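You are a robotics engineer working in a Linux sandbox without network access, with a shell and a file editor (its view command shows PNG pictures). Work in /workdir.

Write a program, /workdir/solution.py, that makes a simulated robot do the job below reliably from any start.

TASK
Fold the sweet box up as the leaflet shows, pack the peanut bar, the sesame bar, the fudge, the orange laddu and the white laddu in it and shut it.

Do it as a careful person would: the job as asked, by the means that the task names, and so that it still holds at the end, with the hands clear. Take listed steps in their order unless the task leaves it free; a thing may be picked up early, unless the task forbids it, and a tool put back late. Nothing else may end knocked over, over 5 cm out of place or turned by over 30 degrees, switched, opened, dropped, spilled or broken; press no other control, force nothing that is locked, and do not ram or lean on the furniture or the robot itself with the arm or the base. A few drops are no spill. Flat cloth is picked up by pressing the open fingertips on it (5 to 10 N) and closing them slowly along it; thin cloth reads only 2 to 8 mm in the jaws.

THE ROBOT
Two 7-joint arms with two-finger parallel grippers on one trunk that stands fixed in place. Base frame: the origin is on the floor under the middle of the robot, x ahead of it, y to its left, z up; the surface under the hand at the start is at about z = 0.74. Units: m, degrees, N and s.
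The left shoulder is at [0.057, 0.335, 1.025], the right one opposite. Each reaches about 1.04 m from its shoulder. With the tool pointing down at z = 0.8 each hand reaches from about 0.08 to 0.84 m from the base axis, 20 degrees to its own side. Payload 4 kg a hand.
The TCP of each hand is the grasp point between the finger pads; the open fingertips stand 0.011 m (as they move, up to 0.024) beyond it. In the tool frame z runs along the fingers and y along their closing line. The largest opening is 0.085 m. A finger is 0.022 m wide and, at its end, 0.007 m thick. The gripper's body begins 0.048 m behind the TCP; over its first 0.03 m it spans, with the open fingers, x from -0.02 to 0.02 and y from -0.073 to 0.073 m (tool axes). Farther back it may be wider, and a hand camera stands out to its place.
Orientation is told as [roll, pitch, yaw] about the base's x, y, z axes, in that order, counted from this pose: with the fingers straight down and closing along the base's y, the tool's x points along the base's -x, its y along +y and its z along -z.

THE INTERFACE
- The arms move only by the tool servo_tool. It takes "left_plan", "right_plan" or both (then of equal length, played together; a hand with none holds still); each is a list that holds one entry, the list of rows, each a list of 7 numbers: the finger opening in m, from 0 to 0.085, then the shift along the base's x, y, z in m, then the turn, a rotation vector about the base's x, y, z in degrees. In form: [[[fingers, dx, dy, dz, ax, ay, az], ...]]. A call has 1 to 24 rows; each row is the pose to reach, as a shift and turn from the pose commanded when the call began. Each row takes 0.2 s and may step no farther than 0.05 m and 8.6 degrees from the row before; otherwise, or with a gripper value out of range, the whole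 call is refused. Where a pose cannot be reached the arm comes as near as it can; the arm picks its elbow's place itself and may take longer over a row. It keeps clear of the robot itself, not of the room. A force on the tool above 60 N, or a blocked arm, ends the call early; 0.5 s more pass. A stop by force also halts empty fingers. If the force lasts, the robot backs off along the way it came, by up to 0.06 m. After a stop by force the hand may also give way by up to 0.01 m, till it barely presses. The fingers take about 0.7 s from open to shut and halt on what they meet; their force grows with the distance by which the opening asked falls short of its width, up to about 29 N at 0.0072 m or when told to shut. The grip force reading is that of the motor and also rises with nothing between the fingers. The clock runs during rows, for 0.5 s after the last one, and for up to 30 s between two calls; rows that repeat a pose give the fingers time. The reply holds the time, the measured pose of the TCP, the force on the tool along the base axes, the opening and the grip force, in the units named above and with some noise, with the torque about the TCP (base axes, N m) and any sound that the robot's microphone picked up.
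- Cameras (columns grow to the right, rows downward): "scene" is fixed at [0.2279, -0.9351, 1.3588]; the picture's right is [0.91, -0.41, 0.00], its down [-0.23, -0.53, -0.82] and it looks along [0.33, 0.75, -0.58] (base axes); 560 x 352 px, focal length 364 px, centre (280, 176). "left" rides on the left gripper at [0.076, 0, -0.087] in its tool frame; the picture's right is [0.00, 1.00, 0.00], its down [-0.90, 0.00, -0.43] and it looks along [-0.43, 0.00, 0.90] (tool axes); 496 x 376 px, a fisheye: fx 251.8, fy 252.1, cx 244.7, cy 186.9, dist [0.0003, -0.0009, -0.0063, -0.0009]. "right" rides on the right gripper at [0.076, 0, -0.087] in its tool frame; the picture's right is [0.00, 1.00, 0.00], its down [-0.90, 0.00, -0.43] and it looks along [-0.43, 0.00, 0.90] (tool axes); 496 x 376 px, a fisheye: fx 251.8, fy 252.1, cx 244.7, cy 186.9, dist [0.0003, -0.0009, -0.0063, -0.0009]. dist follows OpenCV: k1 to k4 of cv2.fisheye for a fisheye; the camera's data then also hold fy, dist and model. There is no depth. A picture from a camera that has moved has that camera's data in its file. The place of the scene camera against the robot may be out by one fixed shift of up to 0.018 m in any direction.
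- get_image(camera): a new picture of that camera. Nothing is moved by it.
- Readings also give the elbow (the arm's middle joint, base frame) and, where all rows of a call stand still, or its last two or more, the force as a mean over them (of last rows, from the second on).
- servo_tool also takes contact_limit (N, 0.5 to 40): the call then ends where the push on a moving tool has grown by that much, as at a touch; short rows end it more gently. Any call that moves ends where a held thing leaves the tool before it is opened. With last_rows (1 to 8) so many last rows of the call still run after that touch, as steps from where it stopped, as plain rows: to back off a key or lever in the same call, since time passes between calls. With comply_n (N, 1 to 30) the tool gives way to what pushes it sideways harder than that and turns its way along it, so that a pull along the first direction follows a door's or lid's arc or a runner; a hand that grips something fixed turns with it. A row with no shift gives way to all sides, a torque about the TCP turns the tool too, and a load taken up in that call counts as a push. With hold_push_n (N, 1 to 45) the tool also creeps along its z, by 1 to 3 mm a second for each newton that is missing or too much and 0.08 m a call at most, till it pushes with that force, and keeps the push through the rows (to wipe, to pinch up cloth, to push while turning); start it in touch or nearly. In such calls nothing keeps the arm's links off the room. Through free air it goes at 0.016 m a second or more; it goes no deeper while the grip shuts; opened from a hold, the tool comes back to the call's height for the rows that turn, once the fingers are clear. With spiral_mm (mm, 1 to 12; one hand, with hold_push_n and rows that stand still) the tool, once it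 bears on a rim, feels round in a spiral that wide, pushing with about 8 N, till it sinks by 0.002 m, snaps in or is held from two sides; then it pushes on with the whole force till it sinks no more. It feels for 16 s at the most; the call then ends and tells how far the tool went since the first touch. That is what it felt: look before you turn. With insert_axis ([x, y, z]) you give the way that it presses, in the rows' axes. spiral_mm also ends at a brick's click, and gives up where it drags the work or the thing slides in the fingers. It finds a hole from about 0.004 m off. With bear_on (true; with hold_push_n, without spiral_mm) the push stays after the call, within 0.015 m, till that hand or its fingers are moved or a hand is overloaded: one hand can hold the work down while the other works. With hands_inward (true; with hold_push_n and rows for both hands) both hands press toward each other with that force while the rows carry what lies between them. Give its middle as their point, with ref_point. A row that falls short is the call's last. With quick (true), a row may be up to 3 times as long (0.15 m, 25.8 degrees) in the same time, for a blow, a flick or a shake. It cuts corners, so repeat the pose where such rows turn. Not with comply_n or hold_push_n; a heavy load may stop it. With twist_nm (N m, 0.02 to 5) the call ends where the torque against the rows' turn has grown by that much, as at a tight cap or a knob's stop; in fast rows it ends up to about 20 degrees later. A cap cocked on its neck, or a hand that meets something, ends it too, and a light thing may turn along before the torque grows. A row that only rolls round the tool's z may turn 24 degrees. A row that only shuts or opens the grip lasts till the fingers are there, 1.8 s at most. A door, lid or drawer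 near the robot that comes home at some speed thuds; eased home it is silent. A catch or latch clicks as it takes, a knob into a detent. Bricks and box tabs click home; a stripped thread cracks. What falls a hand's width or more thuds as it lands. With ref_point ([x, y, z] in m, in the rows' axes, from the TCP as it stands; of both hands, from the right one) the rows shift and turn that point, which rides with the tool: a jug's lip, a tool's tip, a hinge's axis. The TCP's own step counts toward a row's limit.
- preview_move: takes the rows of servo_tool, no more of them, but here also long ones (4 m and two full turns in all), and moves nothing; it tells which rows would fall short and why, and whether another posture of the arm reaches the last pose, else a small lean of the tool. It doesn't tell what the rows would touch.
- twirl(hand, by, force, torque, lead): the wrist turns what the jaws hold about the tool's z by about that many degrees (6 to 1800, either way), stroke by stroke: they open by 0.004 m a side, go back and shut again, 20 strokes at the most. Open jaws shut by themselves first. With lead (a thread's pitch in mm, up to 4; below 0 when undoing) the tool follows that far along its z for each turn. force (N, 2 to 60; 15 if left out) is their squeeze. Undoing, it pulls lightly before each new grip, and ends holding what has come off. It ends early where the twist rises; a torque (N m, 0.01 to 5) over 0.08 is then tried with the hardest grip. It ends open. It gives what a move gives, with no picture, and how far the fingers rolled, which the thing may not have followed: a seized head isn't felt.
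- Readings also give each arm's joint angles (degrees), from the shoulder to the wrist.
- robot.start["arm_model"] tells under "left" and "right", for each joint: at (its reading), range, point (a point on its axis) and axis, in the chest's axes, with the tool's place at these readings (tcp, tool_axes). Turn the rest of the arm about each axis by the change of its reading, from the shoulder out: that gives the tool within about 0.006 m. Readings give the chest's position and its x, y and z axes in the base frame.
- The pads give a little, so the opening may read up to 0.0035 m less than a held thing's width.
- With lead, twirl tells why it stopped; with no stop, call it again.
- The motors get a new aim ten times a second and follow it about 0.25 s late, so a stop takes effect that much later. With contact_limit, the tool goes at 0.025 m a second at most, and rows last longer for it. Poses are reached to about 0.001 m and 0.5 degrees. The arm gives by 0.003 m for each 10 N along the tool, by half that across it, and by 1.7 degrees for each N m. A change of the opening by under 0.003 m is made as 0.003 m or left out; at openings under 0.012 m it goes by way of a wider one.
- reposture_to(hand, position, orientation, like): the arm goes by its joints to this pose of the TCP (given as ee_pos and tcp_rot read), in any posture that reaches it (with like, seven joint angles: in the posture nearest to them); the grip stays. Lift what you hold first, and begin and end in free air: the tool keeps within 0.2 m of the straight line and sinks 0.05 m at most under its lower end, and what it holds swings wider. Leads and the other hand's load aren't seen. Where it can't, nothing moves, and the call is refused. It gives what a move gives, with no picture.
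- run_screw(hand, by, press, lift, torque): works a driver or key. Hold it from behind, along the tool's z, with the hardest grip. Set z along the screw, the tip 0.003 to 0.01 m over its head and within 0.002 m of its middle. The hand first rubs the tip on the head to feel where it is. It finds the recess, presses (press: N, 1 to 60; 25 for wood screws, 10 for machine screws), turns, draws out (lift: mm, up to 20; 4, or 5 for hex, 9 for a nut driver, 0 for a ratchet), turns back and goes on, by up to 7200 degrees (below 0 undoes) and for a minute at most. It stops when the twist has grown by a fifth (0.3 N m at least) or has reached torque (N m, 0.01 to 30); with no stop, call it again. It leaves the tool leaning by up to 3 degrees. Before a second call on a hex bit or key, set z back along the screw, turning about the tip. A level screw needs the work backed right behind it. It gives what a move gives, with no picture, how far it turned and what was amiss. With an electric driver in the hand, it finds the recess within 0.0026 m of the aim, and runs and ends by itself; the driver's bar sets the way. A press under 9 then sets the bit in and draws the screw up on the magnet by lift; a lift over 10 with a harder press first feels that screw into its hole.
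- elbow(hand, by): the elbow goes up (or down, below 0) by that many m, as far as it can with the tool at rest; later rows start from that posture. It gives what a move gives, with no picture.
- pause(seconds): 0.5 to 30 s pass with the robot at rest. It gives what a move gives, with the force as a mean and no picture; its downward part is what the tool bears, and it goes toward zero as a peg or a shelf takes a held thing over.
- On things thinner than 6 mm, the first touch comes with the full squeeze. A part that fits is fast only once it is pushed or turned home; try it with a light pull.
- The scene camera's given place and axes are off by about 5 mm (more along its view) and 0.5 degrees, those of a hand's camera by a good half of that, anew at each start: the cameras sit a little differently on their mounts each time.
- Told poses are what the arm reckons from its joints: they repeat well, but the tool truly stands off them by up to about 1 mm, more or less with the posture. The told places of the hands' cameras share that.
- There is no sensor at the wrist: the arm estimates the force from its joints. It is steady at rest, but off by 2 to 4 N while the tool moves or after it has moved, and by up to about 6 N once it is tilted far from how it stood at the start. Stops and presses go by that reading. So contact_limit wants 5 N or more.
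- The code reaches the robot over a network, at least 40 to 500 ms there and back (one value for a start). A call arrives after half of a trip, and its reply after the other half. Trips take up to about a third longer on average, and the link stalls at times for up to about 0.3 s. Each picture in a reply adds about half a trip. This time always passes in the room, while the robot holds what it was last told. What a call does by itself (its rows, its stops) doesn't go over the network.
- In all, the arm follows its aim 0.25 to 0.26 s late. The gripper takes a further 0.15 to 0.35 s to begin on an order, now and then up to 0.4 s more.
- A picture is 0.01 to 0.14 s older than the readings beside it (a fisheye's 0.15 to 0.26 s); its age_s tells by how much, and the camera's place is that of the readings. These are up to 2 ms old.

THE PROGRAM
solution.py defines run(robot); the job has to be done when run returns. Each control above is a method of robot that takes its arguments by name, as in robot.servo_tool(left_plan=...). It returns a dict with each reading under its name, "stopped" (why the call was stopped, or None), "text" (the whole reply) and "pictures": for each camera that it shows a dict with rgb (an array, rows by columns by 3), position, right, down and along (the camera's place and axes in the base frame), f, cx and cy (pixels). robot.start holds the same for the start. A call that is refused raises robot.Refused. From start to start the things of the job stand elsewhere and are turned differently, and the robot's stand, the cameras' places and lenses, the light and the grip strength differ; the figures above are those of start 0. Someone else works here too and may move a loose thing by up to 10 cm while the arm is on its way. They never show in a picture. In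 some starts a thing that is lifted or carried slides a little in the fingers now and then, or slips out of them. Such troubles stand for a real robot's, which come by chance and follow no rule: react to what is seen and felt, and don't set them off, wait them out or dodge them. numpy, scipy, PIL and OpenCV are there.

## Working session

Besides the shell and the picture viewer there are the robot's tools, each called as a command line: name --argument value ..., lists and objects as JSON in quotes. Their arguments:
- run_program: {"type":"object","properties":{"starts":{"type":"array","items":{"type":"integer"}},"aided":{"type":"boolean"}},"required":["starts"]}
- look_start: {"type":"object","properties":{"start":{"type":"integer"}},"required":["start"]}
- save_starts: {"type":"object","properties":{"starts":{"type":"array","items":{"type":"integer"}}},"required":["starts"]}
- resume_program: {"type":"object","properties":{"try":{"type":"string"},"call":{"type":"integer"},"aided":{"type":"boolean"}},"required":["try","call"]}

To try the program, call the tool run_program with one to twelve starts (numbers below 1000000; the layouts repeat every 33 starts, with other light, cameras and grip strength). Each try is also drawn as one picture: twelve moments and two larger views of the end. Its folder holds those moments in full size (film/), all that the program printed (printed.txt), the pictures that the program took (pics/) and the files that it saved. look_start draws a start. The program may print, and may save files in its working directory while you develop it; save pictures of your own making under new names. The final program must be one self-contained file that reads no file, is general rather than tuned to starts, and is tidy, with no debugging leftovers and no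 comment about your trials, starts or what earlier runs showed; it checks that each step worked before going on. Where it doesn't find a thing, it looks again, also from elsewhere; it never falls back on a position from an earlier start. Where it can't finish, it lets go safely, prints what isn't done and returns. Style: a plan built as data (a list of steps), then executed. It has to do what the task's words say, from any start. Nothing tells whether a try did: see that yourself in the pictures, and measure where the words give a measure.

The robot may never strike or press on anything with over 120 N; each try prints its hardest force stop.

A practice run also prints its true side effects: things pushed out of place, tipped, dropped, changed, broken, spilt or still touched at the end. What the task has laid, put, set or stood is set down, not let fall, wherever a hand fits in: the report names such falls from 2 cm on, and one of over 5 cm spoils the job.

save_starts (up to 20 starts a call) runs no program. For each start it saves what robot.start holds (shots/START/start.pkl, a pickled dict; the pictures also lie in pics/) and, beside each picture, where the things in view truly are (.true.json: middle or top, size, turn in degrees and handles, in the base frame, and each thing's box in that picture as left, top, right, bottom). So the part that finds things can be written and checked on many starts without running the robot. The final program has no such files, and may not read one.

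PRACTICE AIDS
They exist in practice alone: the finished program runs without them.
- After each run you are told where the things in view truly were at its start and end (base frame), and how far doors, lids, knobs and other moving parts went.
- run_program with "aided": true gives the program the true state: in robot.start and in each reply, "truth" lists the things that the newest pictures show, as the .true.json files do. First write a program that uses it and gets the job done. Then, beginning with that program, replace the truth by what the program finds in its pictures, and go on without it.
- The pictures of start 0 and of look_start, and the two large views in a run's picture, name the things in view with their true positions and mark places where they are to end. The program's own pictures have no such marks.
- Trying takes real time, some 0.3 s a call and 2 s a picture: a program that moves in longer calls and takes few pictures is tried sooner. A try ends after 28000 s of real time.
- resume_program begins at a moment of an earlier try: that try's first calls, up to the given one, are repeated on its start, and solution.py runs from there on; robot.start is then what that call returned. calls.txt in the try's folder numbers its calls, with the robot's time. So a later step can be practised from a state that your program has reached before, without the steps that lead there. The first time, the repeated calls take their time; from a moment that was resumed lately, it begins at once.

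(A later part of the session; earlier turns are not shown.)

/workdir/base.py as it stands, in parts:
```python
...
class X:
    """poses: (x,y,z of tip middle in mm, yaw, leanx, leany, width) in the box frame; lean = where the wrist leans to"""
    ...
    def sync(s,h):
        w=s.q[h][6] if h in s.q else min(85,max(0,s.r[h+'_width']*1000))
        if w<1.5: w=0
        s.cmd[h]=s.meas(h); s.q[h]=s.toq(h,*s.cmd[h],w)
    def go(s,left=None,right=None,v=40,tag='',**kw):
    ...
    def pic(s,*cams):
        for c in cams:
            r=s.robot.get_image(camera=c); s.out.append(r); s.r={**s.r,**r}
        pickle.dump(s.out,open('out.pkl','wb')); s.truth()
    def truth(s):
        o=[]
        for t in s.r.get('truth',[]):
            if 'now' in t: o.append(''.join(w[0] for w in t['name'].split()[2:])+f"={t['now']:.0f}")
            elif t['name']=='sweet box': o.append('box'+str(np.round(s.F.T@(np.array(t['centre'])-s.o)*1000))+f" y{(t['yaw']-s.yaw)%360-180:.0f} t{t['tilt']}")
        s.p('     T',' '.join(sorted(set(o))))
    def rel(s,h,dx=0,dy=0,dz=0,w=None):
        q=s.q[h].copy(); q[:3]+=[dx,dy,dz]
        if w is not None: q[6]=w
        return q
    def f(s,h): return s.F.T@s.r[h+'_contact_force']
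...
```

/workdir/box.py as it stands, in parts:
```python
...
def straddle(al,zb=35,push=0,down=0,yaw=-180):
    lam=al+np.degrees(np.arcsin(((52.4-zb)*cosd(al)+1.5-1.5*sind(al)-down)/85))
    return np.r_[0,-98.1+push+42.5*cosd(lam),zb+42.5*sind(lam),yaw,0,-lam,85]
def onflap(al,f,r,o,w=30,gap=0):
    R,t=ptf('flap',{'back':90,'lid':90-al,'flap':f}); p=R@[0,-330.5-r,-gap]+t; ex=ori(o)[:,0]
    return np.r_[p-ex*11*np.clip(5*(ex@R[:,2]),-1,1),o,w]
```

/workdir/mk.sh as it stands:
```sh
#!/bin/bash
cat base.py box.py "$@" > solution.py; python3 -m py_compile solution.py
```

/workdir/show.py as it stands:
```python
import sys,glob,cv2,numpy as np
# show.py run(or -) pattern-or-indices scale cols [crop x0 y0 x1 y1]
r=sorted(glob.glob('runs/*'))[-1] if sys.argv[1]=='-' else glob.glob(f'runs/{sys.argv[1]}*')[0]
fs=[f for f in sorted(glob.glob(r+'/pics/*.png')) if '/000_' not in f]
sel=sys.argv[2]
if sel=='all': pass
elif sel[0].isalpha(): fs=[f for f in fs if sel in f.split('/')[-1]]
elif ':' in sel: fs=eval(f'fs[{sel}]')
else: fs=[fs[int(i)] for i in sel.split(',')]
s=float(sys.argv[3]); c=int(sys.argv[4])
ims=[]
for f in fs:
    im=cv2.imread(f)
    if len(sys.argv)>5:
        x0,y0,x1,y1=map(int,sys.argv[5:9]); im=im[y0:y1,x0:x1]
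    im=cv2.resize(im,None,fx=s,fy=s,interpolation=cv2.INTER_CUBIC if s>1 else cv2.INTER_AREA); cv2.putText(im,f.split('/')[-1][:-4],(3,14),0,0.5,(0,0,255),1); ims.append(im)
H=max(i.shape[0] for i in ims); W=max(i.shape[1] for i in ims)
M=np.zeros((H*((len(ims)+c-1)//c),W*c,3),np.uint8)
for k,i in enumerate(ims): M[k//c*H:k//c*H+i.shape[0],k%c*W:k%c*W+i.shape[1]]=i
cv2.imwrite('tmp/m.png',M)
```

resume_program --try "027_start0" --call 211 --aided true

```text
start 0: the program ran to its end; ended at 442 s after 47 calls; force stops 0; side effects: wj box front is still touched; wj box lid is still touched; white laddu was let fall 4 cm into its place; picture: runs/029_start0/film.png
truly, at the start (base frame, m): sweet box middle [0.576, -0.261, 0.741], turned -168.0 degrees; peanut bar middle [0.748, 0.195, 0.75], turned -121.0 degrees; sweet box inside top [0.576, -0.262, 0.743], turned -168.0 degrees; sesame bar middle [0.549, 0.277, 0.75], turned 161.0 degrees; fudge middle [0.521, 0.137, 0.751], turned 123.0 degrees; orange laddu middle [0.523, 0.026, 0.756], turned -5.0 degrees; white laddu middle [0.687, 0.113, 0.756], turned 163.0 degrees; sweet box front wall middle [0.551, -0.141, 0.741], turned to -0.0 degrees (shut 90.0, open 0.0); sweet box right front ear middle [0.437, -0.165, 0.741], turned to -0.0 degrees (shut 90.0, open 0.0); sweet box wall top middle [0.545, -0.113, 0.741], turned to -0.0 degrees (shut 90.0, open 0.0); sweet box right side middle [0.461, -0.285, 0.741], turned to 0.0 degrees (shut 90.0, open 0.0); sweet box inner wall middle [0.539, -0.085, 0.741], turned to 0.0 degrees (shut 90.0, open 0.0); sweet box left front ear middle [0.666, -0.117, 0.741], turned to -0.0 degrees (shut 90.0, open 0.0); sweet box left side middle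 [0.691, -0.237, 0.741], turned to 0.0 degrees (shut 90.0, open 0.0); sweet box back wall middle [0.601, -0.38, 0.741], turned to -0.0 degrees (shut 90.0, open 0.0); sweet box right back ear middle [0.486, -0.404, 0.741], turned to 0.0 degrees (shut 90.0, open 0.0)
truly, at the end (base frame, m): sweet box middle [0.538, -0.113, 0.741], turned -179.0 degrees; peanut bar middle [0.56, -0.155, 0.753], turned 179.0 degrees; sweet box inside top [0.538, -0.114, 0.743], turned -179.0 degrees; sesame bar middle [0.507, -0.149, 0.753], turned -178.0 degrees; fudge middle [0.53, -0.06, 0.754], turned -179.0 degrees; orange laddu middle [0.515, 0.027, 0.756], turned -9.0 degrees; white laddu middle [0.679, 0.092, 0.759], turned 155.0 degrees; sweet box wall top middle [0.536, -0.019, 0.793], turned to 86.5 degrees (shut 90.0, open 0.0); sweet box front wall middle [0.535, -0.016, 0.767], turned to 89.5 degrees (shut 90.0, open 0.0); sweet box inner wall middle [0.536, -0.023, 0.768], turned to 92.7 degrees (shut 90.0, open 0.0); sweet box back wall middle [0.54, -0.209, 0.767], turned to 90.5 degrees (shut 90.0, open 0.0); sweet box lid middle [0.538, -0.137, 0.85], turned to 51.0 degrees (shut 90.0, open 0.0); sweet box left back ear middle [0.603, -0.204, 0.767], turned to 90.1 degrees (shut 90.0, open 0.0); sweet box right back ear middle [0.477, -0.207, 0.767], turned to 90.1 degrees (shut 90.0, open 0.0); sweet box left lid wing middle [0.626, -0.12, 0.836], turned to 88.3 degrees (shut 90.0, open 0.0); sweet box right lid wing middle [0.451, -0.124, 0.836], turned to 89.1 degrees (shut 90.0, open 0.0)
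truly, parts that move: sweet box front wall turns from 90 (shut) to 0 (open) degrees: -0 at the start, -0 to 89.5 on the way, 89.5 at the end; sweet box right front ear turns from 90 (shut) to 0 (open) degrees: -0 at the start, -0 to -0 on the way, -0 at the end; sweet box wall top turns from 90 (shut) to 0 (open) degrees: -0 at the start, -0 to 86.5 on the way, 86.5 at the end; sweet box right side turns from 90 (shut) to 0 (open) degrees: 0 at the start, 0 to 89 on the way, 89 at the end; sweet box inner wall turns from 90 (shut) to 0 (open) degrees: 0 at the start, 0 to 95.1 on the way, 92.7 at the end; sweet box left front ear turns from 90 (shut) to 0 (open) degrees: -0 at the start, -0 to 89.6 on the way, 89.6 at the end; sweet box left side turns from 90 (shut) to 0 (open) degrees: 0 at the start, 0 to 89 on the way, 89 at the end; sweet box back wall turns from 90 (shut) to 0 (open) degrees: -0 at the start, -0 to 90.5 on the way, 90.5 at the end
```

```bash
cd /workdir && ./lg; python3 show.py - 1: 0.65 5
```

```text
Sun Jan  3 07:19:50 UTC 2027
## /workdir/runs/029_start0
frame [ 0.5378 -0.1254] 1.1 5
 t=367 L 2.1 11.4 80.1 |90 0 35 w0.0 fl(-2 1 -1) fr(0 -1 0)
     T box[-1.  1.  1.] y0 t0 bw=22 fw=90 iw=95 lbe=89 lfe=90 ls=89 rbe=89 rs=89 wt=84
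frame [ 0.5366 -0.1244] 0.9 5
 t=370 L -5.2 62.1 100.4 |90 0 -1 w70.7 fl(0 0 0) R 1.0 -398.6 239.6 |-180 0 -30 w0.0 fr(0 1 -1)
peanut t=373 L 212.3 319.3 -0.1 |148 0 0 w61.9 fl(-3 0 5) fr(1 2 -1)
grip t=374 L 213.7 319.4 -0.0 |148 0 0 w39.6 fl(0 2 4) fr(1 2 -1)
2.2
     T box[0. 0. 1.] y0 t0 fw=90 iw=95 l=-1 lf=45 lfe=90 llw=88 rlw=89 wt=84
carry t=378 L 22.4 -30.1 64.8 |90 0 -1 w39.6 fl(0 0 0) fr(2 1 -1)
down t=379 L 22.4 -31.3 2.8 |90 0 0 w39.6 fl(-1 1 4) fr(2 1 -1)
free t=381 L 21.7 -30.8 70.4 |90 1 -1 w47.5 fl(0 -1 0) fr(2 1 -1)
sesame t=384 L 14.8 404.2 -0.2 |70 0 -1 w62.8 fl(-1 3 6) fr(1 2 -1)
grip t=385 L 17.1 402.2 0.1 |70 0 -1 w39.6 fl(4 -1 3) fr(1 2 -1)
2.3
     T box[ 1. -1.  1.] y0 t0 bw=22 fw=90 iw=95 l=-2 lf=45 lfe=90 llw=88 rlw=89 wt=84
carry t=388 L -31.8 -30.5 64.9 |90 1 -1 w39.2 fl(1 0 0) fr(1 3 -2)
down t=390 L -31.1 -31.1 2.5 |90 1 -1 w39.2 fl(-1 0 5) fr(1 3 -1)
free t=391 L -32.1 -31.2 70.5 |90 0 0 w47.2 fl(-1 -1 0) fr(1 3 -1)
fudge t=394 L -14.9 263.4 -0.2 |32 0 0 w63.5 fl(0 -3 8) fr(2 3 -1)
grip t=396 L -14.7 262.3 0.1 |32 0 0 w43.6 fl(1 -2 3) fr(2 3 -1)
2.5
     T box[ 2. -1.  1.] y0 t0 fw=90 iw=95 l=-2 lf=45 lfe=90 llw=88 rlw=89 rs=89 wt=84
carry t=399 L -4.5 49.7 64.2 |90 1 -1 w43.2 fl(0 -1 0) fr(2 3 -1)
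down t=400 L -4.8 49.7 2.8 |90 1 0 w43.2 fl(-3 2 5) fr(2 3 -1)
free t=402 L -4.5 49.9 70.2 |90 1 0 w51.1 fl(0 -1 2) fr(2 3 -1)
orange t=407 L -15.2 151.9 0.9 |269 -1 1 w63.2 fl(-1 1 1) fr(2 2 -1)
grip t=408 L -15.1 152.7 1.5 |269 -1 1 w40.3 fl(0 1 0) fr(2 2 0)
0.2
     T box[ 2. -1.  1.] y0 t0 fw=90 iw=95 lbe=89 lf=45 lfe=90 ls=89 rbe=89 rs=89 wt=84
carry t=412 L -58.9 44.8 65.0 |180 1 0 w40.0 fl(0 -1 1) fr(1 2 0)
down t=413 L -58.0 43.7 10.9 |180 0 0 w40.3 fl(-1 0 11) fr(2 2 0)
free t=415 L -58.7 45.4 70.0 |180 0 0 w48.8 fl(1 0 0) fr(2 2 0)
white t=417 L 150.1 237.0 1.5 |149 1 0 w62.8 fl(-1 -1 0) fr(1 2 0)
grip t=418 L 149.4 236.6 1.4 |149 1 0 w40.0 fl(0 -1 0) fr(1 2 0)
0.5
     T box[1. 2. 1.] y0 t0 fw=89 iw=94 l=-2 lf=45 lfe=90 llw=88 ls=89 rlw=89 wt=85
carry t=421 L 48.7 45.0 65.3 |180 1 0 w39.6 fl(-1 0 -1) fr(1 1 0)
down t=422 L 50.3 43.9 9.4 |180 0 0 w40.0 fl(-2 -1 8) fr(1 1 0)
free t=424 L 49.0 44.9 70.2 |180 1 1 w48.1 fl(0 0 -1) fr(1 1 0)
     T box[1. 4. 1.] y0 t0 fw=89 iw=93 lbe=89 lf=45 lfe=90 ls=89 rbe=89 rs=89 wt=86
frame [ 0.5382 -0.1168] 1.2 5
stop t=428 L -4.4 110.2 29.9 |90 1 45 w58.9 fl(-1 -2 2) fr(1 2 0)
under t=431 fl(-1 -2 1) R 0.4 -308.3 58.7 |-180 0 -60 w0.0 fr(1 4 1)
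90 t=435 fl(-1 -1 1) R -0.4 -102.2 186.6 |-180 0 -55 w0.0 fr(0 2 -1)
     T box[-0. -3.  1.] y0 t0 fw=89 iw=93 l=8 lf=45 lfe=90 llw=88 rlw=89 rs=89 wt=86
l30 t=436 fl(-1 -1 1) R 0.2 -31.9 169.2 |-180 0 -55 w0.0 fr(1 1 0)
     T box[-0.  4.  1.] y0 t0 fw=89 iw=93 l=27 lf=45 lfe=90 llw=88 rlw=89 rs=89 wt=86
l40 t=440 fl(-1 -1 1) R 0.4 -68.0 83.7 |-180 0 -55 w85.1 fr(0 1 1)
     T box[-0.  4.  1.] y0 t0 bw=90 fw=90 iw=93 l=36 lbe=90 lfe=90 llw=88 rbe=90 wt=86
a35 t=441 fl(-1 -1 1) R 0.2 -68.7 65.6 |-180 0 -46 w85.1 fr(2 1 1)
     T box[-0.  4.  1.] y0 t0 bw=90 fw=90 iw=93 l=51 lbe=90 lfe=90 llw=88 rbe=90 wt=86
```

View /workdir/tmp/m.png

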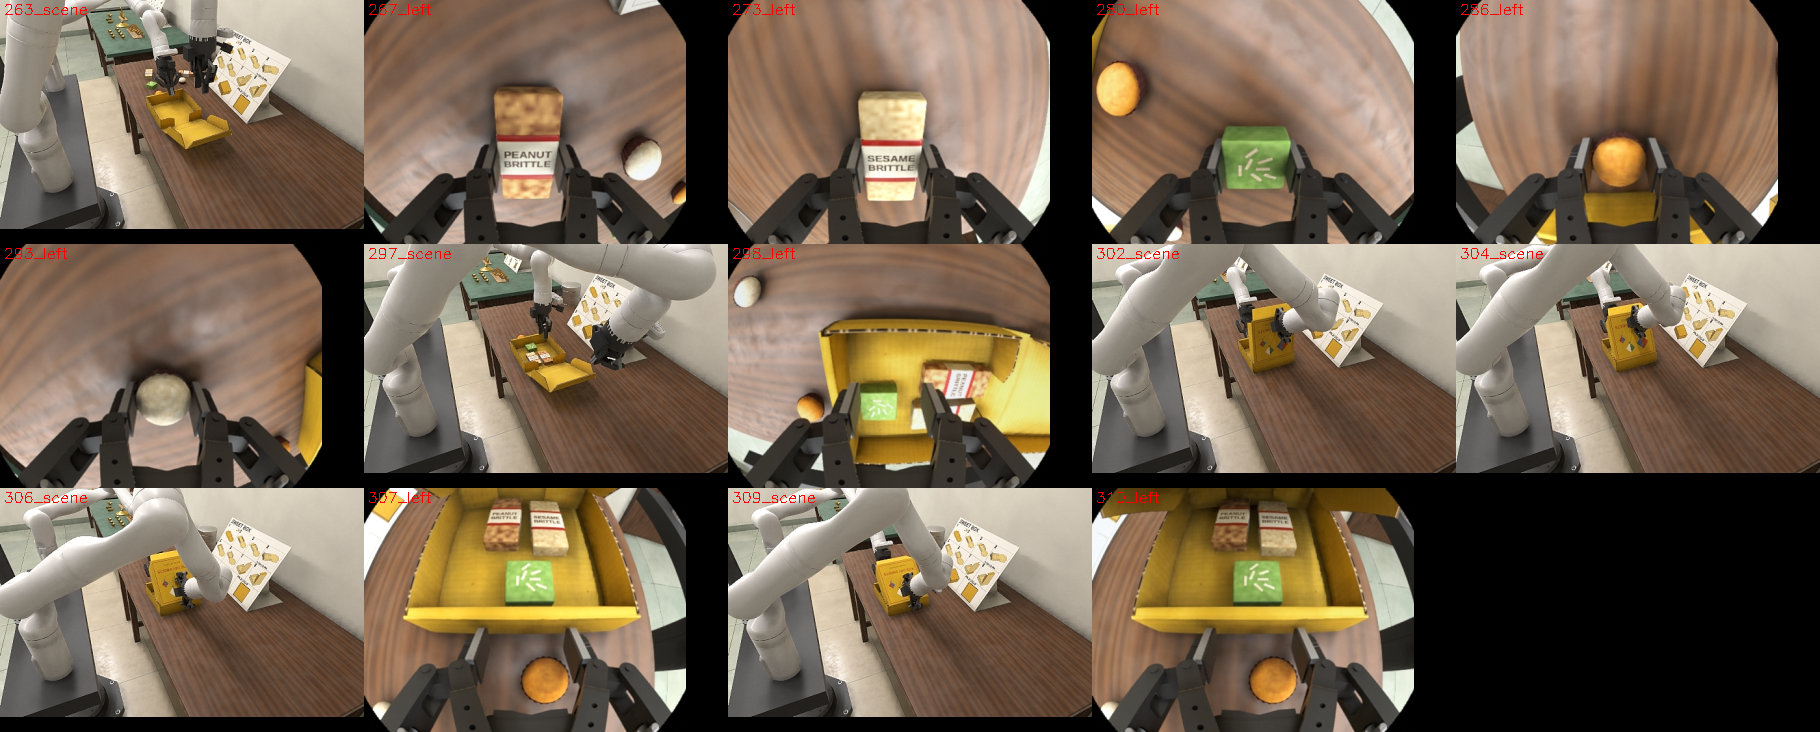

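```bash
cd /workdir && tail -2 runs/029_start0/calls.txt; cat > e3.py <<'E'
def run(robot):
    x=X(robot,(0.538,-0.113,1.2)); x.q['right'][6]=85
    o=(90,0,20); R=lambda a:straddle(a,push=1,down=3)
    x.go(left=[[0,140,70,90,0,40,40],[0,150,150,*o,30]]); x.sync('left')
    x.go(right=[R(a) for a in (34,29,24)],v=10,tag='a24'); x.pic('scene','left')
    x.go(left=[onflap(24,45,26,o,gap=25)]+[onflap(24,f,26,o) for f in range(45,110,10)],v=15,tag='flap'); x.pic('scene','left')
    for a in (18,14,10):
        q=onflap(a,np.interp(a,(10,18),(100,105)),26,o,gap=-3); q[2]=max(q[2],59)
        x.go(left=q,right=R(a),v=6,tag=f'a{a}'); x.truth()
    x.pic('scene','left')
    x.go(left=x.rel('left',dy=20),v=6,tag='out'); x.truth()
    x.go(left=[0,115,110,*o,30],right=R(4),v=10,tag='a4'); x.truth()
    x.go(left=[[0,72,100,*o,30],[0,72,52,*o,30]],v=8,tag='press'); x.pic('scene','left')
    x.go(left=[0,120,130,*o,60],right=x.rel('right',dy=-40,dz=40),v=10,tag='free')
    x.go(right=[0,-250,250,-180,0,0,85]); x.pic('scene','left')
E
./mk.sh e3.py
```

```text
257 441.4 s get_image
258 441.5 s get_image
```

resume_program --try "029_start0" --call 258 --aided true

```text
start 0: the program crashed; ended at 458 s after 15 calls; force stops 1, the hardest at 68 N; side effects: wj box lid is still touched; white laddu was let fall 4 cm into its place; picture: runs/030_start0/film.png
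truly, at the start (base frame, m): sweet box middle [0.576, -0.261, 0.741], turned -168.0 degrees; peanut bar middle [0.748, 0.195, 0.75], turned -121.0 degrees; sweet box inside top [0.576, -0.262, 0.743], turned -168.0 degrees; sesame bar middle [0.549, 0.277, 0.75], turned 161.0 degrees; fudge middle [0.521, 0.137, 0.751], turned 123.0 degrees; orange laddu middle [0.523, 0.026, 0.756], turned -5.0 degrees; white laddu middle [0.687, 0.113, 0.756], turned 163.0 degrees; sweet box front wall middle [0.551, -0.141, 0.741], turned to -0.0 degrees (shut 90.0, open 0.0); sweet box right front ear middle [0.437, -0.165, 0.741], turned to -0.0 degrees (shut 90.0, open 0.0); sweet box wall top middle [0.545, -0.113, 0.741], turned to -0.0 degrees (shut 90.0, open 0.0); sweet box right side middle [0.461, -0.285, 0.741], turned to 0.0 degrees (shut 90.0, open 0.0); sweet box inner wall middle [0.539, -0.085, 0.741], turned to 0.0 degrees (shut 90.0, open 0.0); sweet box left front ear middle [0.666, -0.117, 0.741], turned to -0.0 degrees (shut 90.0, open 0.0); sweet box left side middle [0.691, -0.237, 0.741], turned to 0.0 degrees (shut 90.0, open 0.0); sweet box back wall middle [0.601, -0.38, 0.741], turned to -0.0 degrees (shut 90.0, open 0.0); sweet box right back ear middle [0.486, -0.404, 0.741], turned to 0.0 degrees (shut 90.0, open 0.0)
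truly, at the end (base frame, m): orange laddu middle [0.515, 0.027, 0.756], turned -9.0 degrees; white laddu middle [0.679, 0.092, 0.759], turned 155.0 degrees; sweet box lid flap middle [0.537, -0.017, 0.814], turned to 53.2 degrees (shut 90.0, open 0.0); sweet box back wall middle [0.541, -0.211, 0.767], turned to 88.1 degrees (shut 90.0, open 0.0); sweet box lid middle [0.539, -0.122, 0.811], turned to 80.6 degrees (shut 90.0, open 0.0); sweet box wall top middle [0.537, -0.02, 0.792], turned to 93.5 degrees (shut 90.0, open 0.0); sweet box left back ear middle [0.604, -0.206, 0.767], turned to 89.5 degrees (shut 90.0, open 0.0); sweet box front wall middle [0.537, -0.017, 0.767], turned to 89.4 degrees (shut 90.0, open 0.0); sweet box left lid wing middle [0.627, -0.113, 0.792], turned to 88.3 degrees (shut 90.0, open 0.0); sweet box right lid wing middle [0.452, -0.116, 0.792], turned to 89.0 degrees (shut 90.0, open 0.0); sweet box left side middle [0.631, -0.112, 0.767], turned to 89.5 degrees (shut 90.0, open 0.0); sweet box right side middle [0.447, -0.115, 0.767], turned to 89.5 degrees (shut 90.0, open 0.0); leaflet middle [0.891, -0.12, 0.873], turned -92.0 degrees
truly, parts that move: sweet box front wall turns from 90 (shut) to 0 (open) degrees: -0 at the start, -0 to 90.5 on the way, 89.4 at the end; sweet box right front ear turns from 90 (shut) to 0 (open) degrees: -0 at the start, -0 to -0 on the way, -0 at the end; sweet box wall top turns from 90 (shut) to 0 (open) degrees: -0 at the start, -0 to 93.5 on the way, 93.5 at the end; sweet box right side turns from 90 (shut) to 0 (open) degrees: 0 at the start, 0 to 89.5 on the way, 89.5 at the end; sweet box inner wall turns from 90 (shut) to 0 (open) degrees: 0 at the start, 0 to 95.1 on the way, 85.7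 at the end; sweet box left front ear turns from 90 (shut) to 0 (open) degrees: -0 at the start, -0 to 90.6 on the way, 89.7 at the end; sweet box left side turns from 90 (shut) to 0 (open) degrees: 0 at the start, 0 to 89.5 on the way, 89.5 at the end; sweet box back wall turns from 90 (shut) to 0 (open) degrees: -0 at the start, -0 to 90.5 on the way, 88.1 at the end
Traceback (most recent call last):
  File "solution.py", line 282, in run
    x.go(left=[[0,72,100,*o,30],[0,72,52,*o,30]],v=8,tag='press'); x.pic('scene','left')
    ~~~~^^^^^^^^^^^^^^^^^^^^^^^^^^^^^^^^^^^^^^^^^^^^^^^^^^^^^^^^^
  File "solution.py", line 59, in go
    if 'left the tool' not in s.r['text']: raise RuntimeError('stop')
                                           ^^^^^^^^^^^^^^^^^^^^^^^^^^
RuntimeError: stop
```

```bash
cd /workdir && ./lg; python3 show.py - all 0.75 4
```

```text
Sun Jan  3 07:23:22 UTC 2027
## /workdir/runs/030_start0
 t=443 L -0.3 150.0 150.4 |90 0 20 w30.4 fl(-1 0 -1) fr(2 1 2)
a24 t=444 fl(-1 0 -1) R -0.0 -61.1 59.4 |-180 0 -33 w85.1 fr(2 0 2)
     T box[-1.  9.  1.] y0 t0 bw=90 fw=89 l=64 lbe=90 lf=45 llw=88 ls=89 rbe=90 rlw=89 rs=89 wt=86
flap t=448 L 0.8 89.0 97.4 |90 0 20 w30.4 fl(0 6 2) fr(1 -2 2)
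     T box[0. 0. 1.] y0 t0 bw=86 fw=89 iw=93 l=76 lbe=89 lf=80 lfe=90 llw=88 rbe=89 rlw=89 wt=86
a18 t=449 L 1.5 91.2 81.6 |90 0 20 w30.4 fl(0 6 8) R 0.7 -62.4 54.6 |-180 0 -27 w85.1 fr(0 -6 1)
     T box[-0. -1.  1.] y0 t0 bw=86 fw=89 iw=93 l=80 lbe=89 lf=86 lfe=90 llw=88 rbe=89 rlw=89 wt=86
a14 t=450 L 2.4 94.1 71.9 |90 0 20 w30.8 fl(-1 7 11) R 0.8 -61.8 54.3 |-180 0 -24 w85.7 fr(-1 -7 3)
     T box[-0. -1.  1.] y0 t0 bw=86 fw=90 iw=92 l=80 lbe=89 lf=86 lfe=90 llw=88 rbe=89 rlw=89 wt=87
a10 t=451 L 2.0 96.7 62.3 |90 0 20 w30.8 fl(-2 8 10) R 0.7 -60.9 56.2 |-180 0 -21 w86.0 fr(-2 -6 12)
     T box[-0. -1.  1.] y0 t0 bw=87 fw=90 iw=91 l=79 lbe=89 lf=88 lfe=91 llw=88 rbe=89 rlw=89 wt=88
     T box[ 1. -1.  1.] y0 t0 bw=87 fw=90 iw=91 l=79 lbe=89 lf=89 lfe=91 llw=88 rbe=89 rlw=89 wt=88
out t=453 L -0.2 112.1 58.9 |90 0 20 w30.4 fl(-1 -1 1) fr(-2 -3 12)
     T box[ 1. -1.  1.] y0 t0 bw=90 fw=89 iw=91 l=76 lbe=90 lf=91 lfe=90 llw=88 rbe=90 rlw=89 wt=88
a4 t=455 L 0.0 115.0 109.8 |90 0 20 w30.4 fl(-1 -1 0) R 1.4 -56.5 59.4 |-180 0 -17 w86.8 fr(-5 -5 24)
     T box[ 1. -1.  1.] y0 t0 bw=90 fw=89 iw=91 l=76 lbe=90 lf=90 llw=88 ls=89 rbe=90 rlw=89 wt=88
   !! stopped in row 12 (left hand): the force on the tool passed its limit at 68 N (the readings are from after the stop); the commanded pose is now the measured one
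press t=458 L 1.8 68.9 95.1 |89 0 21 w29.5 fl(-1 0 1) fr(1 1 0)
```

View /workdir/tmp/m.png

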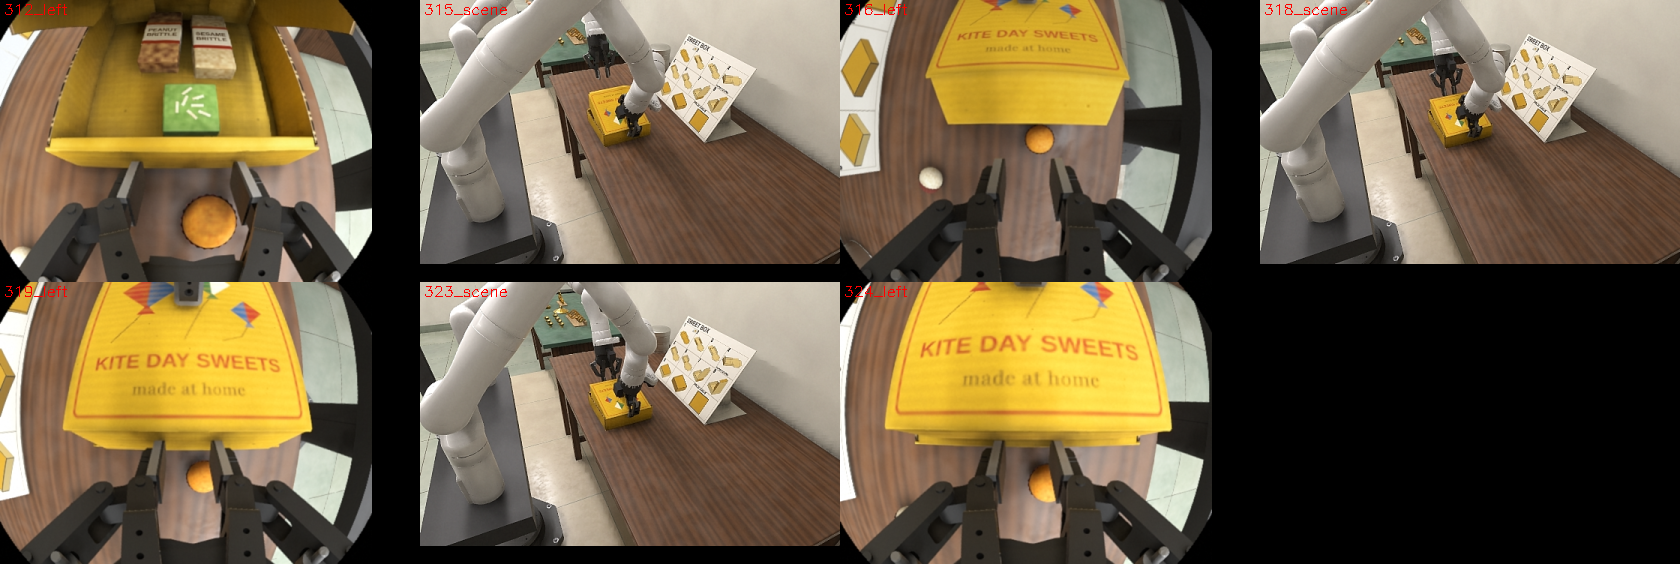

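```bash
cd /workdir && tail -16 runs/030_start0/calls.txt | tr '\n' ';'; cat > e3.py <<'E'
def run(robot):
    x=X(robot,(0.538,-0.113,1.2)); x.q['right'][6]=85
    o=(90,0,20); R=lambda a:straddle(a,push=1,down=3); V=(90,0,0)
    x.go(left=[[0,140,70,90,0,40,40],[0,150,150,*o,30]]); x.sync('left')
    x.go(right=[R(a) for a in (34,29,24)],v=10,tag='a24')
    x.go(left=[onflap(24,45,32,o,gap=25)]+[onflap(24,f,32,o) for f in range(45,90,10)],v=15,tag='flap'); x.truth()
    x.go(left=[[0,106,75,*V,30],[0,102,59,*V,30]],right=R(18),v=8,tag='fence'); x.truth()
    x.go(left=[0,86,58,*V,30],v=6,tag='in'); x.pic('left')
    for a in (13,8):
        x.go(right=R(a),v=6,tag=f'a{a}'); x.truth()
    x.pic('scene','left')
    x.go(left=x.rel('left',dy=30),v=6,tag='out'); x.truth()
    x.go(left=[0,115,110,*V,30],right=R(6),v=10,tag='a4'); x.truth()
    x.go(left=[0,72,100,*V,30])
    for z in (75,65,58,52,46):
        x.go(left=[0,72,z,*V,30],v=8,tag='press'); x.truth()
        if x.f('left')[2]>15: break
    x.go(left=[0,120,130,*o,60],v=15,tag='free'); x.truth()
    x.go(right=x.rel('right',dy=-40,dz=40),v=10,tag='free')
    x.go(right=[0,-330,250,-180,0,0,85]); x.pic('scene','left')
    robot.pause(seconds=5); x.pic('scene')
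E
./mk.sh e3.py
```

```text
258 441.5 s get_image;259 443.2 s servo_tool;260 444.4 s servo_tool;261 444.5 s get_image;262 444.6 s get_image;263 447.6 s servo_tool;264 447.7 s get_image;265 447.8 s get_image;266 449.3 s servo_tool;267 450.4 s servo_tool;268 451.4 s servo_tool;269 451.5 s get_image;270 451.6 s get_image;271 453.0 s servo_tool;272 454.8 s servo_tool;273 457.8 s servo_tool;
```

resume_program --try "029_start0" --call 258 --aided true

```text
start 0: the program ran to its end; ended at 473 s after 25 calls; force stops 0; side effects: wj box flap is still touched; white laddu was let fall 4 cm into its place; picture: runs/031_start0/film.png
truly, at the start (base frame, m): sweet box middle [0.576, -0.261, 0.741], turned -168.0 degrees; peanut bar middle [0.748, 0.195, 0.75], turned -121.0 degrees; sweet box inside top [0.576, -0.262, 0.743], turned -168.0 degrees; sesame bar middle [0.549, 0.277, 0.75], turned 161.0 degrees; fudge middle [0.521, 0.137, 0.751], turned 123.0 degrees; orange laddu middle [0.523, 0.026, 0.756], turned -5.0 degrees; white laddu middle [0.687, 0.113, 0.756], turned 163.0 degrees; sweet box front wall middle [0.551, -0.141, 0.741], turned to -0.0 degrees (shut 90.0, open 0.0); sweet box right front ear middle [0.437, -0.165, 0.741], turned to -0.0 degrees (shut 90.0, open 0.0); sweet box wall top middle [0.545, -0.113, 0.741], turned to -0.0 degrees (shut 90.0, open 0.0); sweet box right side middle [0.461, -0.285, 0.741], turned to 0.0 degrees (shut 90.0, open 0.0); sweet box inner wall middle [0.539, -0.085, 0.741], turned to 0.0 degrees (shut 90.0, open 0.0); sweet box left front ear middle [0.666, -0.117, 0.741], turned to -0.0 degrees (shut 90.0, open 0.0); sweet box left side middle [0.691, -0.237, 0.741], turned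 to 0.0 degrees (shut 90.0, open 0.0); sweet box back wall middle [0.601, -0.38, 0.741], turned to -0.0 degrees (shut 90.0, open 0.0); sweet box right back ear middle [0.486, -0.404, 0.741], turned to 0.0 degrees (shut 90.0, open 0.0)
truly, at the end (base frame, m): orange laddu middle [0.515, 0.027, 0.756], turned -9.0 degrees; white laddu middle [0.679, 0.092, 0.759], turned 155.0 degrees; sweet box lid flap middle [0.535, -0.02, 0.863], turned to -1.4 degrees (shut 90.0, open 0.0); sweet box lid middle [0.537, -0.125, 0.824], turned to 74.4 degrees (shut 90.0, open 0.0); sweet box left lid wing middle [0.625, -0.113, 0.806], turned to 88.3 degrees (shut 90.0, open 0.0); sweet box right lid wing middle [0.449, -0.117, 0.806], turned to 88.6 degrees (shut 90.0, open 0.0); sweet box left side middle [0.629, -0.108, 0.767], turned to 89.3 degrees (shut 90.0, open 0.0); sweet box right side middle [0.445, -0.113, 0.767], turned to 89.3 degrees (shut 90.0, open 0.0); sweet box back wall middle [0.539, -0.209, 0.767], turned to 85.5 degrees (shut 90.0, open 0.0); leaflet middle [0.891, -0.12, 0.873], turned -92.0 degrees
truly, parts that move: sweet box front wall turns from 90 (shut) to 0 (open) degrees: -0 at the start, -0 to 89.5 on the way, 89.4 at the end; sweet box right front ear turns from 90 (shut) to 0 (open) degrees: -0 at the start, -0 to -0 on the way, -0 at the end; sweet box wall top turns from 90 (shut) to 0 (open) degrees: -0 at the start, -0 to 86.5 on the way, 86.5 at the end; sweet box right side turns from 90 (shut) to 0 (open) degrees: 0 at the start, 0 to 89.3 on the way, 89.3 at the end; sweet box inner wall turns from 90 (shut) to 0 (open) degrees: 0 at the start, 0 to 92.7 on the way, 92.7 at the end; sweet box left front ear turns from 90 (shut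) to 0 (open) degrees: -0 at the start, -0 to -0 on the way, -0 at the end; sweet box left side turns from 90 (shut) to 0 (open) degrees: 0 at the start, 0 to 89.3 on the way, 89.3 at the end; sweet box back wall turns from 90 (shut) to 0 (open) degrees: -0 at the start, -0 to 90.5 on the way, 85.5 at the end
```

```bash
cd /workdir && ./lg; python3 show.py - 1:-1 0.75 3
```

```text
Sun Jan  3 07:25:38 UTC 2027
## /workdir/runs/031_start0
 t=443 L 0.6 150.9 149.9 |90 0 20 w30.4 fl(0 0 -1) fr(2 2 2)
a24 t=444 fl(-1 0 0) R 0.7 -61.7 58.9 |-180 0 -33 w85.1 fr(2 0 2)
flap t=447 L -0.7 97.2 96.0 |90 0 20 w30.4 fl(-1 3 2) fr(2 -1 0)
     T box[-1.  2.  1.] y0 t0 bw=86 fw=89 iw=93 l=76 lbe=89 lf=62 llw=88 rbe=89 wt=86
fence t=448 L 0.2 104.0 62.4 |90 0 0 w30.4 fl(-3 8 8) R 0.8 -60.8 54.8 |-180 0 -28 w85.1 fr(2 -3 0)
     T box[0. 0. 1.] y0 t0 bw=87 fw=90 iw=93 l=87 lbe=89 lf=54 llw=88 rbe=89 wt=86
in t=450 L 2.3 93.5 61.3 |90 0 -1 w30.8 fl(-1 15 9) fr(1 -9 -1)
     T bw=87 fw=89 iw=93 l=89 lf=35 llw=88 ls=89 rlw=89 rs=89 wt=86
a13 t=450 fl(-1 13 8) R 1.9 -65.5 51.0 |-180 0 -22 w85.7 fr(1 -10 0)
     T bw=87 fw=89 iw=93 l=90 lf=31 llw=88 ls=89 rlw=89 rs=89 wt=86
a8 t=451 fl(0 9 6) R 1.6 -63.0 47.7 |-180 0 -18 w85.1 fr(3 -9 0)
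     T bw=87 fw=89 iw=93 l=90 lf=21 llw=88 ls=89 rlw=89 rs=89 wt=86
     T bw=87 fw=89 l=90 lf=21 llw=88 ls=89 rlw=89 rs=89 wt=86
out t=453 L -1.2 114.8 58.6 |90 0 0 w30.4 fl(0 -1 1) fr(2 1 0)
     T bw=88 fw=89 l=86 lf=43 llw=88 ls=89 rlw=89 rs=89 wt=86
a4 t=455 L -1.0 113.6 110.2 |90 0 0 w30.4 fl(0 -1 0) R 0.7 -55.4 46.8 |-180 0 -17 w85.1 fr(2 1 2)
     T bw=88 fw=89 l=87 lf=44 llw=88 ls=89 rlw=89 rs=89 wt=86
 t=456 L -0.5 71.4 99.9 |90 0 0 w30.4 fl(-1 0 0) fr(2 1 2)
press t=457 L -0.9 71.3 74.9 |90 0 0 w30.4 fl(-1 1 2) fr(2 1 2)
     T bw=88 fw=89 l=87 lf=44 llw=88 ls=89 rlw=89 rs=89 wt=86
press t=458 L -0.6 70.8 65.8 |90 0 0 w30.4 fl(-1 -1 2) fr(2 1 1)
     T bw=89 fw=89 l=88 lf=41 llw=88 ls=89 rlw=89 rs=89 wt=86
press t=459 L -0.7 70.6 61.1 |90 0 0 w30.4 fl(-1 0 5) fr(2 1 0)
     T bw=88 fw=89 l=90 lf=23 llw=88 ls=89 rlw=89 rs=89 wt=86
press t=460 L -0.6 70.7 57.0 |90 0 0 w30.8 fl(-3 1 10) fr(2 0 0)
     T bw=88 fw=89 l=91 lf=4 llw=88 ls=89 rlw=89 rs=89 wt=86
press t=461 L 0.8 70.4 52.3 |90 0 0 w39.6 fl(1 1 12) fr(2 0 0)
     T bw=88 fw=89 l=93 lf=-36 llw=88 ls=89 rlw=89 rs=89 wt=86
free t=463 L -1.0 118.8 130.6 |90 0 20 w60.8 fl(0 -1 0) fr(2 1 2)
     T bw=88 fw=89 l=88 lf=-6 llw=88 ls=89 rlw=89 rs=89 wt=86
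free t=465 fl(0 0 0) R 0.2 -95.9 87.2 |-180 0 -17 w85.1 fr(1 1 -1)
 t=467 fl(0 0 0) R 0.1 -330.0 250.0 |-180 0 0 w85.1 fr(0 -1 0)
     T bw=86 l=74 lf=-1 llw=88 ls=89 rlw=89 rs=89
     T bw=86 l=74 lf=-1 llw=88 ls=89 rlw=89 rs=89
```

View /workdir/tmp/m.png

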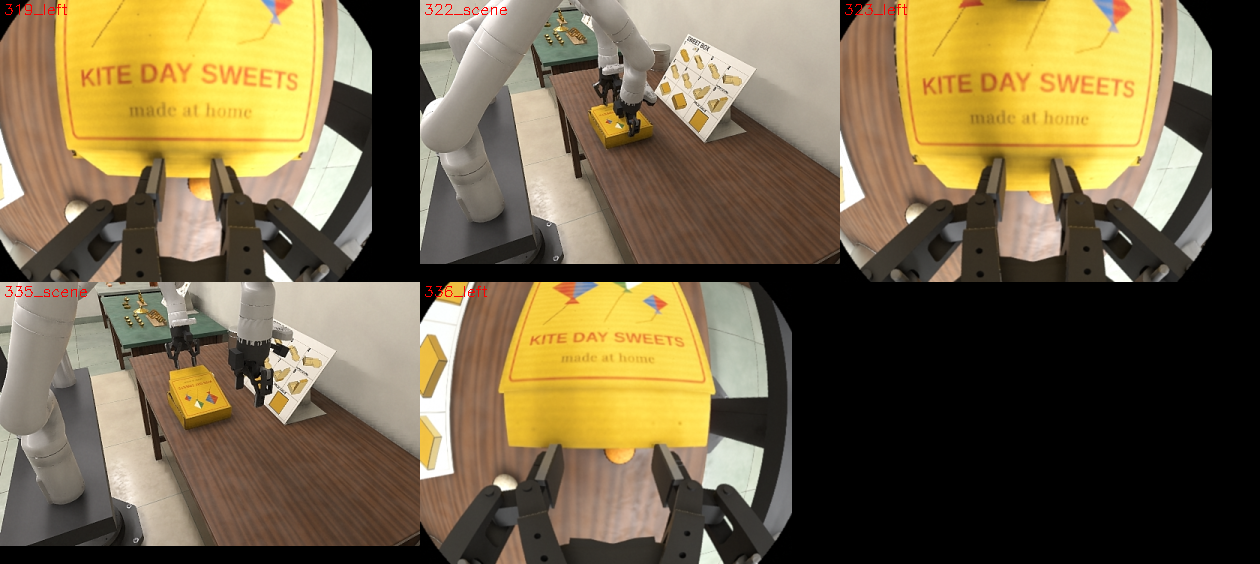

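```bash
cd /workdir && cat > e3.py <<'E'
def run(robot):
    x=X(robot,(0.538,-0.113,1.2)); x.q['right'][6]=85
    o=(90,0,20); R=lambda a:straddle(a,push=0,down=3); V=(90,0,0)
    x.go(left=[[0,140,70,90,0,40,40],[0,160,105,*V,30]]); x.sync('left')
    x.go(right=[R(a) for a in (34,29,24)],v=10,tag='a24'); x.pic('left')
    x.go(left=[0,116,103,*V,30],v=12,tag='touch'); x.truth()
    x.go(left=[0,103,88,*V,30],v=8,tag='fence'); x.truth()
    x.go(left=[0,90,74,*V,30],v=8,tag='fence'); x.truth()
    x.go(left=[0,85,58,*V,30],right=R(19),v=6,tag='in'); x.pic('left')
    for a in (13,8):
        x.go(right=R(a),v=6,tag=f'a{a}'); x.truth()
    x.pic('scene','left')
    x.go(left=x.rel('left',dy=30),v=6,tag='out'); x.truth()
    x.go(left=[0,115,110,*V,30],right=R(6),v=10,tag='a4'); x.truth()
    x.go(left=[0,72,100,*V,30])
    for z in (75,65,58,52,46):
        x.go(left=[0,72,z,*V,30],v=8,tag='press'); x.truth()
        if x.f('left')[2]>15: break
    x.go(left=[[0,72,100,*V,30],[0,160,130,*o,60]],v=15,tag='free'); x.truth()
    x.go(right=x.rel('right',dy=-40,dz=40),v=10,tag='free')
    x.go(right=[0,-330,250,-180,0,0,85]); x.pic('scene','left')
    robot.pause(seconds=5); x.pic('scene')
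E
./mk.sh e3.py
```

```text
(no output)
```

resume_program --try "029_start0" --call 258 --aided true

```text
start 0: the program ran to its end; ended at 475 s after 27 calls; force stops 0; side effects: white laddu was let fall 4 cm into its place; picture: runs/032_start0/film.png
truly, at the start (base frame, m): sweet box middle [0.576, -0.261, 0.741], turned -168.0 degrees; peanut bar middle [0.748, 0.195, 0.75], turned -121.0 degrees; sweet box inside top [0.576, -0.262, 0.743], turned -168.0 degrees; sesame bar middle [0.549, 0.277, 0.75], turned 161.0 degrees; fudge middle [0.521, 0.137, 0.751], turned 123.0 degrees; orange laddu middle [0.523, 0.026, 0.756], turned -5.0 degrees; white laddu middle [0.687, 0.113, 0.756], turned 163.0 degrees; sweet box front wall middle [0.551, -0.141, 0.741], turned to -0.0 degrees (shut 90.0, open 0.0); sweet box right front ear middle [0.437, -0.165, 0.741], turned to -0.0 degrees (shut 90.0, open 0.0); sweet box wall top middle [0.545, -0.113, 0.741], turned to -0.0 degrees (shut 90.0, open 0.0); sweet box right side middle [0.461, -0.285, 0.741], turned to 0.0 degrees (shut 90.0, open 0.0); sweet box inner wall middle [0.539, -0.085, 0.741], turned to 0.0 degrees (shut 90.0, open 0.0); sweet box left front ear middle [0.666, -0.117, 0.741], turned to -0.0 degrees (shut 90.0, open 0.0); sweet box left side middle [0.691, -0.237, 0.741], turned to 0.0 degrees (shut 90.0, open 0.0); sweet box back wall middle [0.601, -0.38, 0.741], turned to -0.0 degrees (shut 90.0, open 0.0); sweet box right back ear middle [0.486, -0.404, 0.741], turned to 0.0 degrees (shut 90.0, open 0.0)
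truly, at the end (base frame, m): sweet box inside top [0.539, -0.113, 0.743], turned -179.0 degrees; orange laddu middle [0.515, 0.027, 0.756], turned -9.0 degrees; white laddu middle [0.679, 0.092, 0.759], turned 155.0 degrees; sweet box wall top middle [0.536, -0.018, 0.793], turned to 86.5 degrees (shut 90.0, open 0.0); sweet box front wall middle [0.536, -0.015, 0.767], turned to 89.4 degrees (shut 90.0, open 0.0); sweet box inner wall middle [0.536, -0.022, 0.768], turned to 92.7 degrees (shut 90.0, open 0.0); sweet box lid flap middle [0.537, -0.025, 0.765], turned to 88.0 degrees (shut 90.0, open 0.0); sweet box left front ear middle [0.599, -0.017, 0.767], turned to 89.6 degrees (shut 90.0, open 0.0); sweet box lid middle [0.539, -0.117, 0.789], turned to 92.1 degrees (shut 90.0, open 0.0); sweet box right lid wing middle [0.451, -0.116, 0.769], turned to 89.1 degrees (shut 90.0, open 0.0); sweet box left lid wing middle [0.626, -0.112, 0.769], turned to 88.3 degrees (shut 90.0, open 0.0); sweet box left side middle [0.63, -0.109, 0.767], turned to 89.4 degrees (shut 90.0, open 0.0); sweet box right side middle [0.447, -0.114, 0.767], turned to 89.4 degrees (shut 90.0, open 0.0); sweet box back wall middle [0.541, -0.208, 0.767], turned to 89.9 degrees (shut 90.0, open 0.0); leaflet middle [0.891, -0.12, 0.873], turned -92.0 degrees
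truly, parts that move: sweet box front wall turns from 90 (shut) to 0 (open) degrees: -0 at the start, -0 to 89.5 on the way, 89.4 at the end; sweet box right front ear turns from 90 (shut) to 0 (open) degrees: -0 at the start, -0 to -0 on the way, -0 at the end; sweet box wall top turns from 90 (shut) to 0 (open) degrees: -0 at the start, -0 to 86.5 on the way, 86.5 at the end; sweet box right side turns from 90 (shut) to 0 (open) degrees: 0 at the start, 0 to 89.4 on the way, 89.4 at the end; sweet box inner wall turns from 90 (shut) to 0 (open) degrees: 0 at the start, 0 to 92.7 on the way, 92.7 at the end; sweet box left front ear turns from 90 (shut) to 0 (open) degrees: -0 at the start, -0 to 89.6 on the way, 89.6 at the end; sweet box left side turns from 90 (shut) to 0 (open) degrees: 0 at the start, 0 to 89.4 on the way, 89.4 at the end; sweet box back wall turns from 90 (shut) to 0 (open) degrees: -0 at the start, -0 to 90.5 on the way, 89.9 at the end
```

```bash
cd /workdir && ./lg; python3 show.py - 1:-1 0.75 3
```

```text
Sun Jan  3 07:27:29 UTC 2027
## /workdir/runs/032_start0
 t=444 L -0.5 159.6 105.4 |90 0 0 w30.4 fl(0 -1 -1) fr(2 2 2)
a24 t=446 fl(0 -1 -1) R -0.0 -61.9 57.5 |-180 0 -33 w85.1 fr(2 1 2)
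     T bw=90 iw=93 l=65 lf=45 llw=88 ls=89 rlw=89 rs=89
touch t=447 L 0.2 118.2 100.9 |90 0 0 w30.4 fl(-2 4 -2) fr(0 -1 6)
     T bw=89 iw=93 l=63 lf=66 llw=88 ls=89 rlw=89 rs=89
fence t=448 L 0.4 104.9 86.2 |90 0 0 w30.4 fl(-1 5 0) fr(1 -1 5)
     T bw=88 iw=93 l=64 lf=91 llw=88 ls=89 rlw=89 rs=89
fence t=449 L 0.2 91.2 73.6 |90 0 0 w30.4 fl(-1 3 1) fr(2 0 2)
     T bw=85 iw=93 l=70 lf=109 llw=88 ls=89 rlw=89 rs=89
in t=451 L 1.3 89.5 56.9 |90 0 0 w30.8 fl(-2 5 2) R 1.0 -62.4 56.1 |-180 0 -29 w86.0 fr(1 -3 4)
     T bw=86 iw=93 l=75 lf=106 llw=88 ls=89 rlw=89 rs=89
a13 t=452 fl(-1 7 -2) R 1.1 -61.6 57.4 |-180 -1 -24 w85.7 fr(-1 -5 14)
     T bw=86 iw=93 l=76 lf=106 llw=88 ls=89 rlw=89 rs=89
a8 t=452 fl(-1 8 -2) R 1.3 -60.6 57.9 |-180 -1 -20 w85.1 fr(-4 -10 20)
     T bw=86 iw=93 l=77 lf=105 llw=88 ls=89 rlw=89 rs=89
     T bw=86 l=77 lf=105 llw=88 ls=89 rlw=89 rs=89
out t=454 L -0.0 115.0 57.6 |90 0 0 w30.4 fl(0 -2 0) fr(2 0 1)
     T bw=90 l=83 lf=95 llw=88 ls=89 rlw=89 rs=89
a4 t=456 L 0.3 114.6 109.9 |90 0 0 w30.4 fl(-1 0 -1) R -0.6 -56.2 46.2 |-180 0 -17 w85.1 fr(1 0 1)
     T bw=90 l=86 lf=93 llw=88 ls=89 rlw=89 rs=89
 t=457 L 0.5 72.8 98.8 |90 0 0 w30.4 fl(-1 0 1) fr(1 1 0)
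press t=458 L 0.7 72.2 74.5 |90 0 0 w30.4 fl(1 -1 2) fr(1 1 0)
     T bw=90 l=86 lf=93 llw=88 ls=89 rlw=89 rs=89
press t=460 L 0.4 72.0 64.8 |90 0 0 w30.4 fl(-1 -1 3) fr(1 1 0)
     T bw=90 l=86 lf=93 llw=88 ls=89 rlw=89 rs=89
press t=460 L 0.6 72.2 57.5 |90 0 0 w30.4 fl(-1 0 2) fr(1 1 0)
     T bw=90 l=89 lf=91 llw=88 ls=89 rlw=89 rs=89
press t=461 L 0.5 71.9 52.0 |90 0 0 w30.4 fl(0 0 3) fr(1 1 0)
     T bw=90 l=91 lf=90 llw=88 ls=89 rlw=89 rs=89
press t=462 L 0.7 71.8 47.9 |90 0 0 w30.4 fl(-1 -1 5) fr(1 1 0)
     T bw=90 l=92 lf=88 llw=88 ls=89 rlw=89 rs=89
free t=465 L 0.2 160.1 129.8 |90 0 20 w59.9 fl(-1 0 2) fr(1 1 0)
     T bw=90 l=92 lf=88 llw=88 ls=89 rlw=89 rs=89
free t=466 fl(-1 0 2) R -0.2 -96.9 86.0 |-180 0 -17 w85.1 fr(1 -1 0)
 t=469 fl(0 0 1) R -0.7 -329.5 249.0 |-180 0 0 w85.1 fr(0 0 0)
     T bw=90 fw=89 iw=93 l=92 lf=88 llw=88 ls=89 rlw=89 rs=89 wt=86
     T bw=90 fw=89 iw=93 l=92 lf=88 llw=88 ls=89 rlw=89 rs=89 wt=86
```

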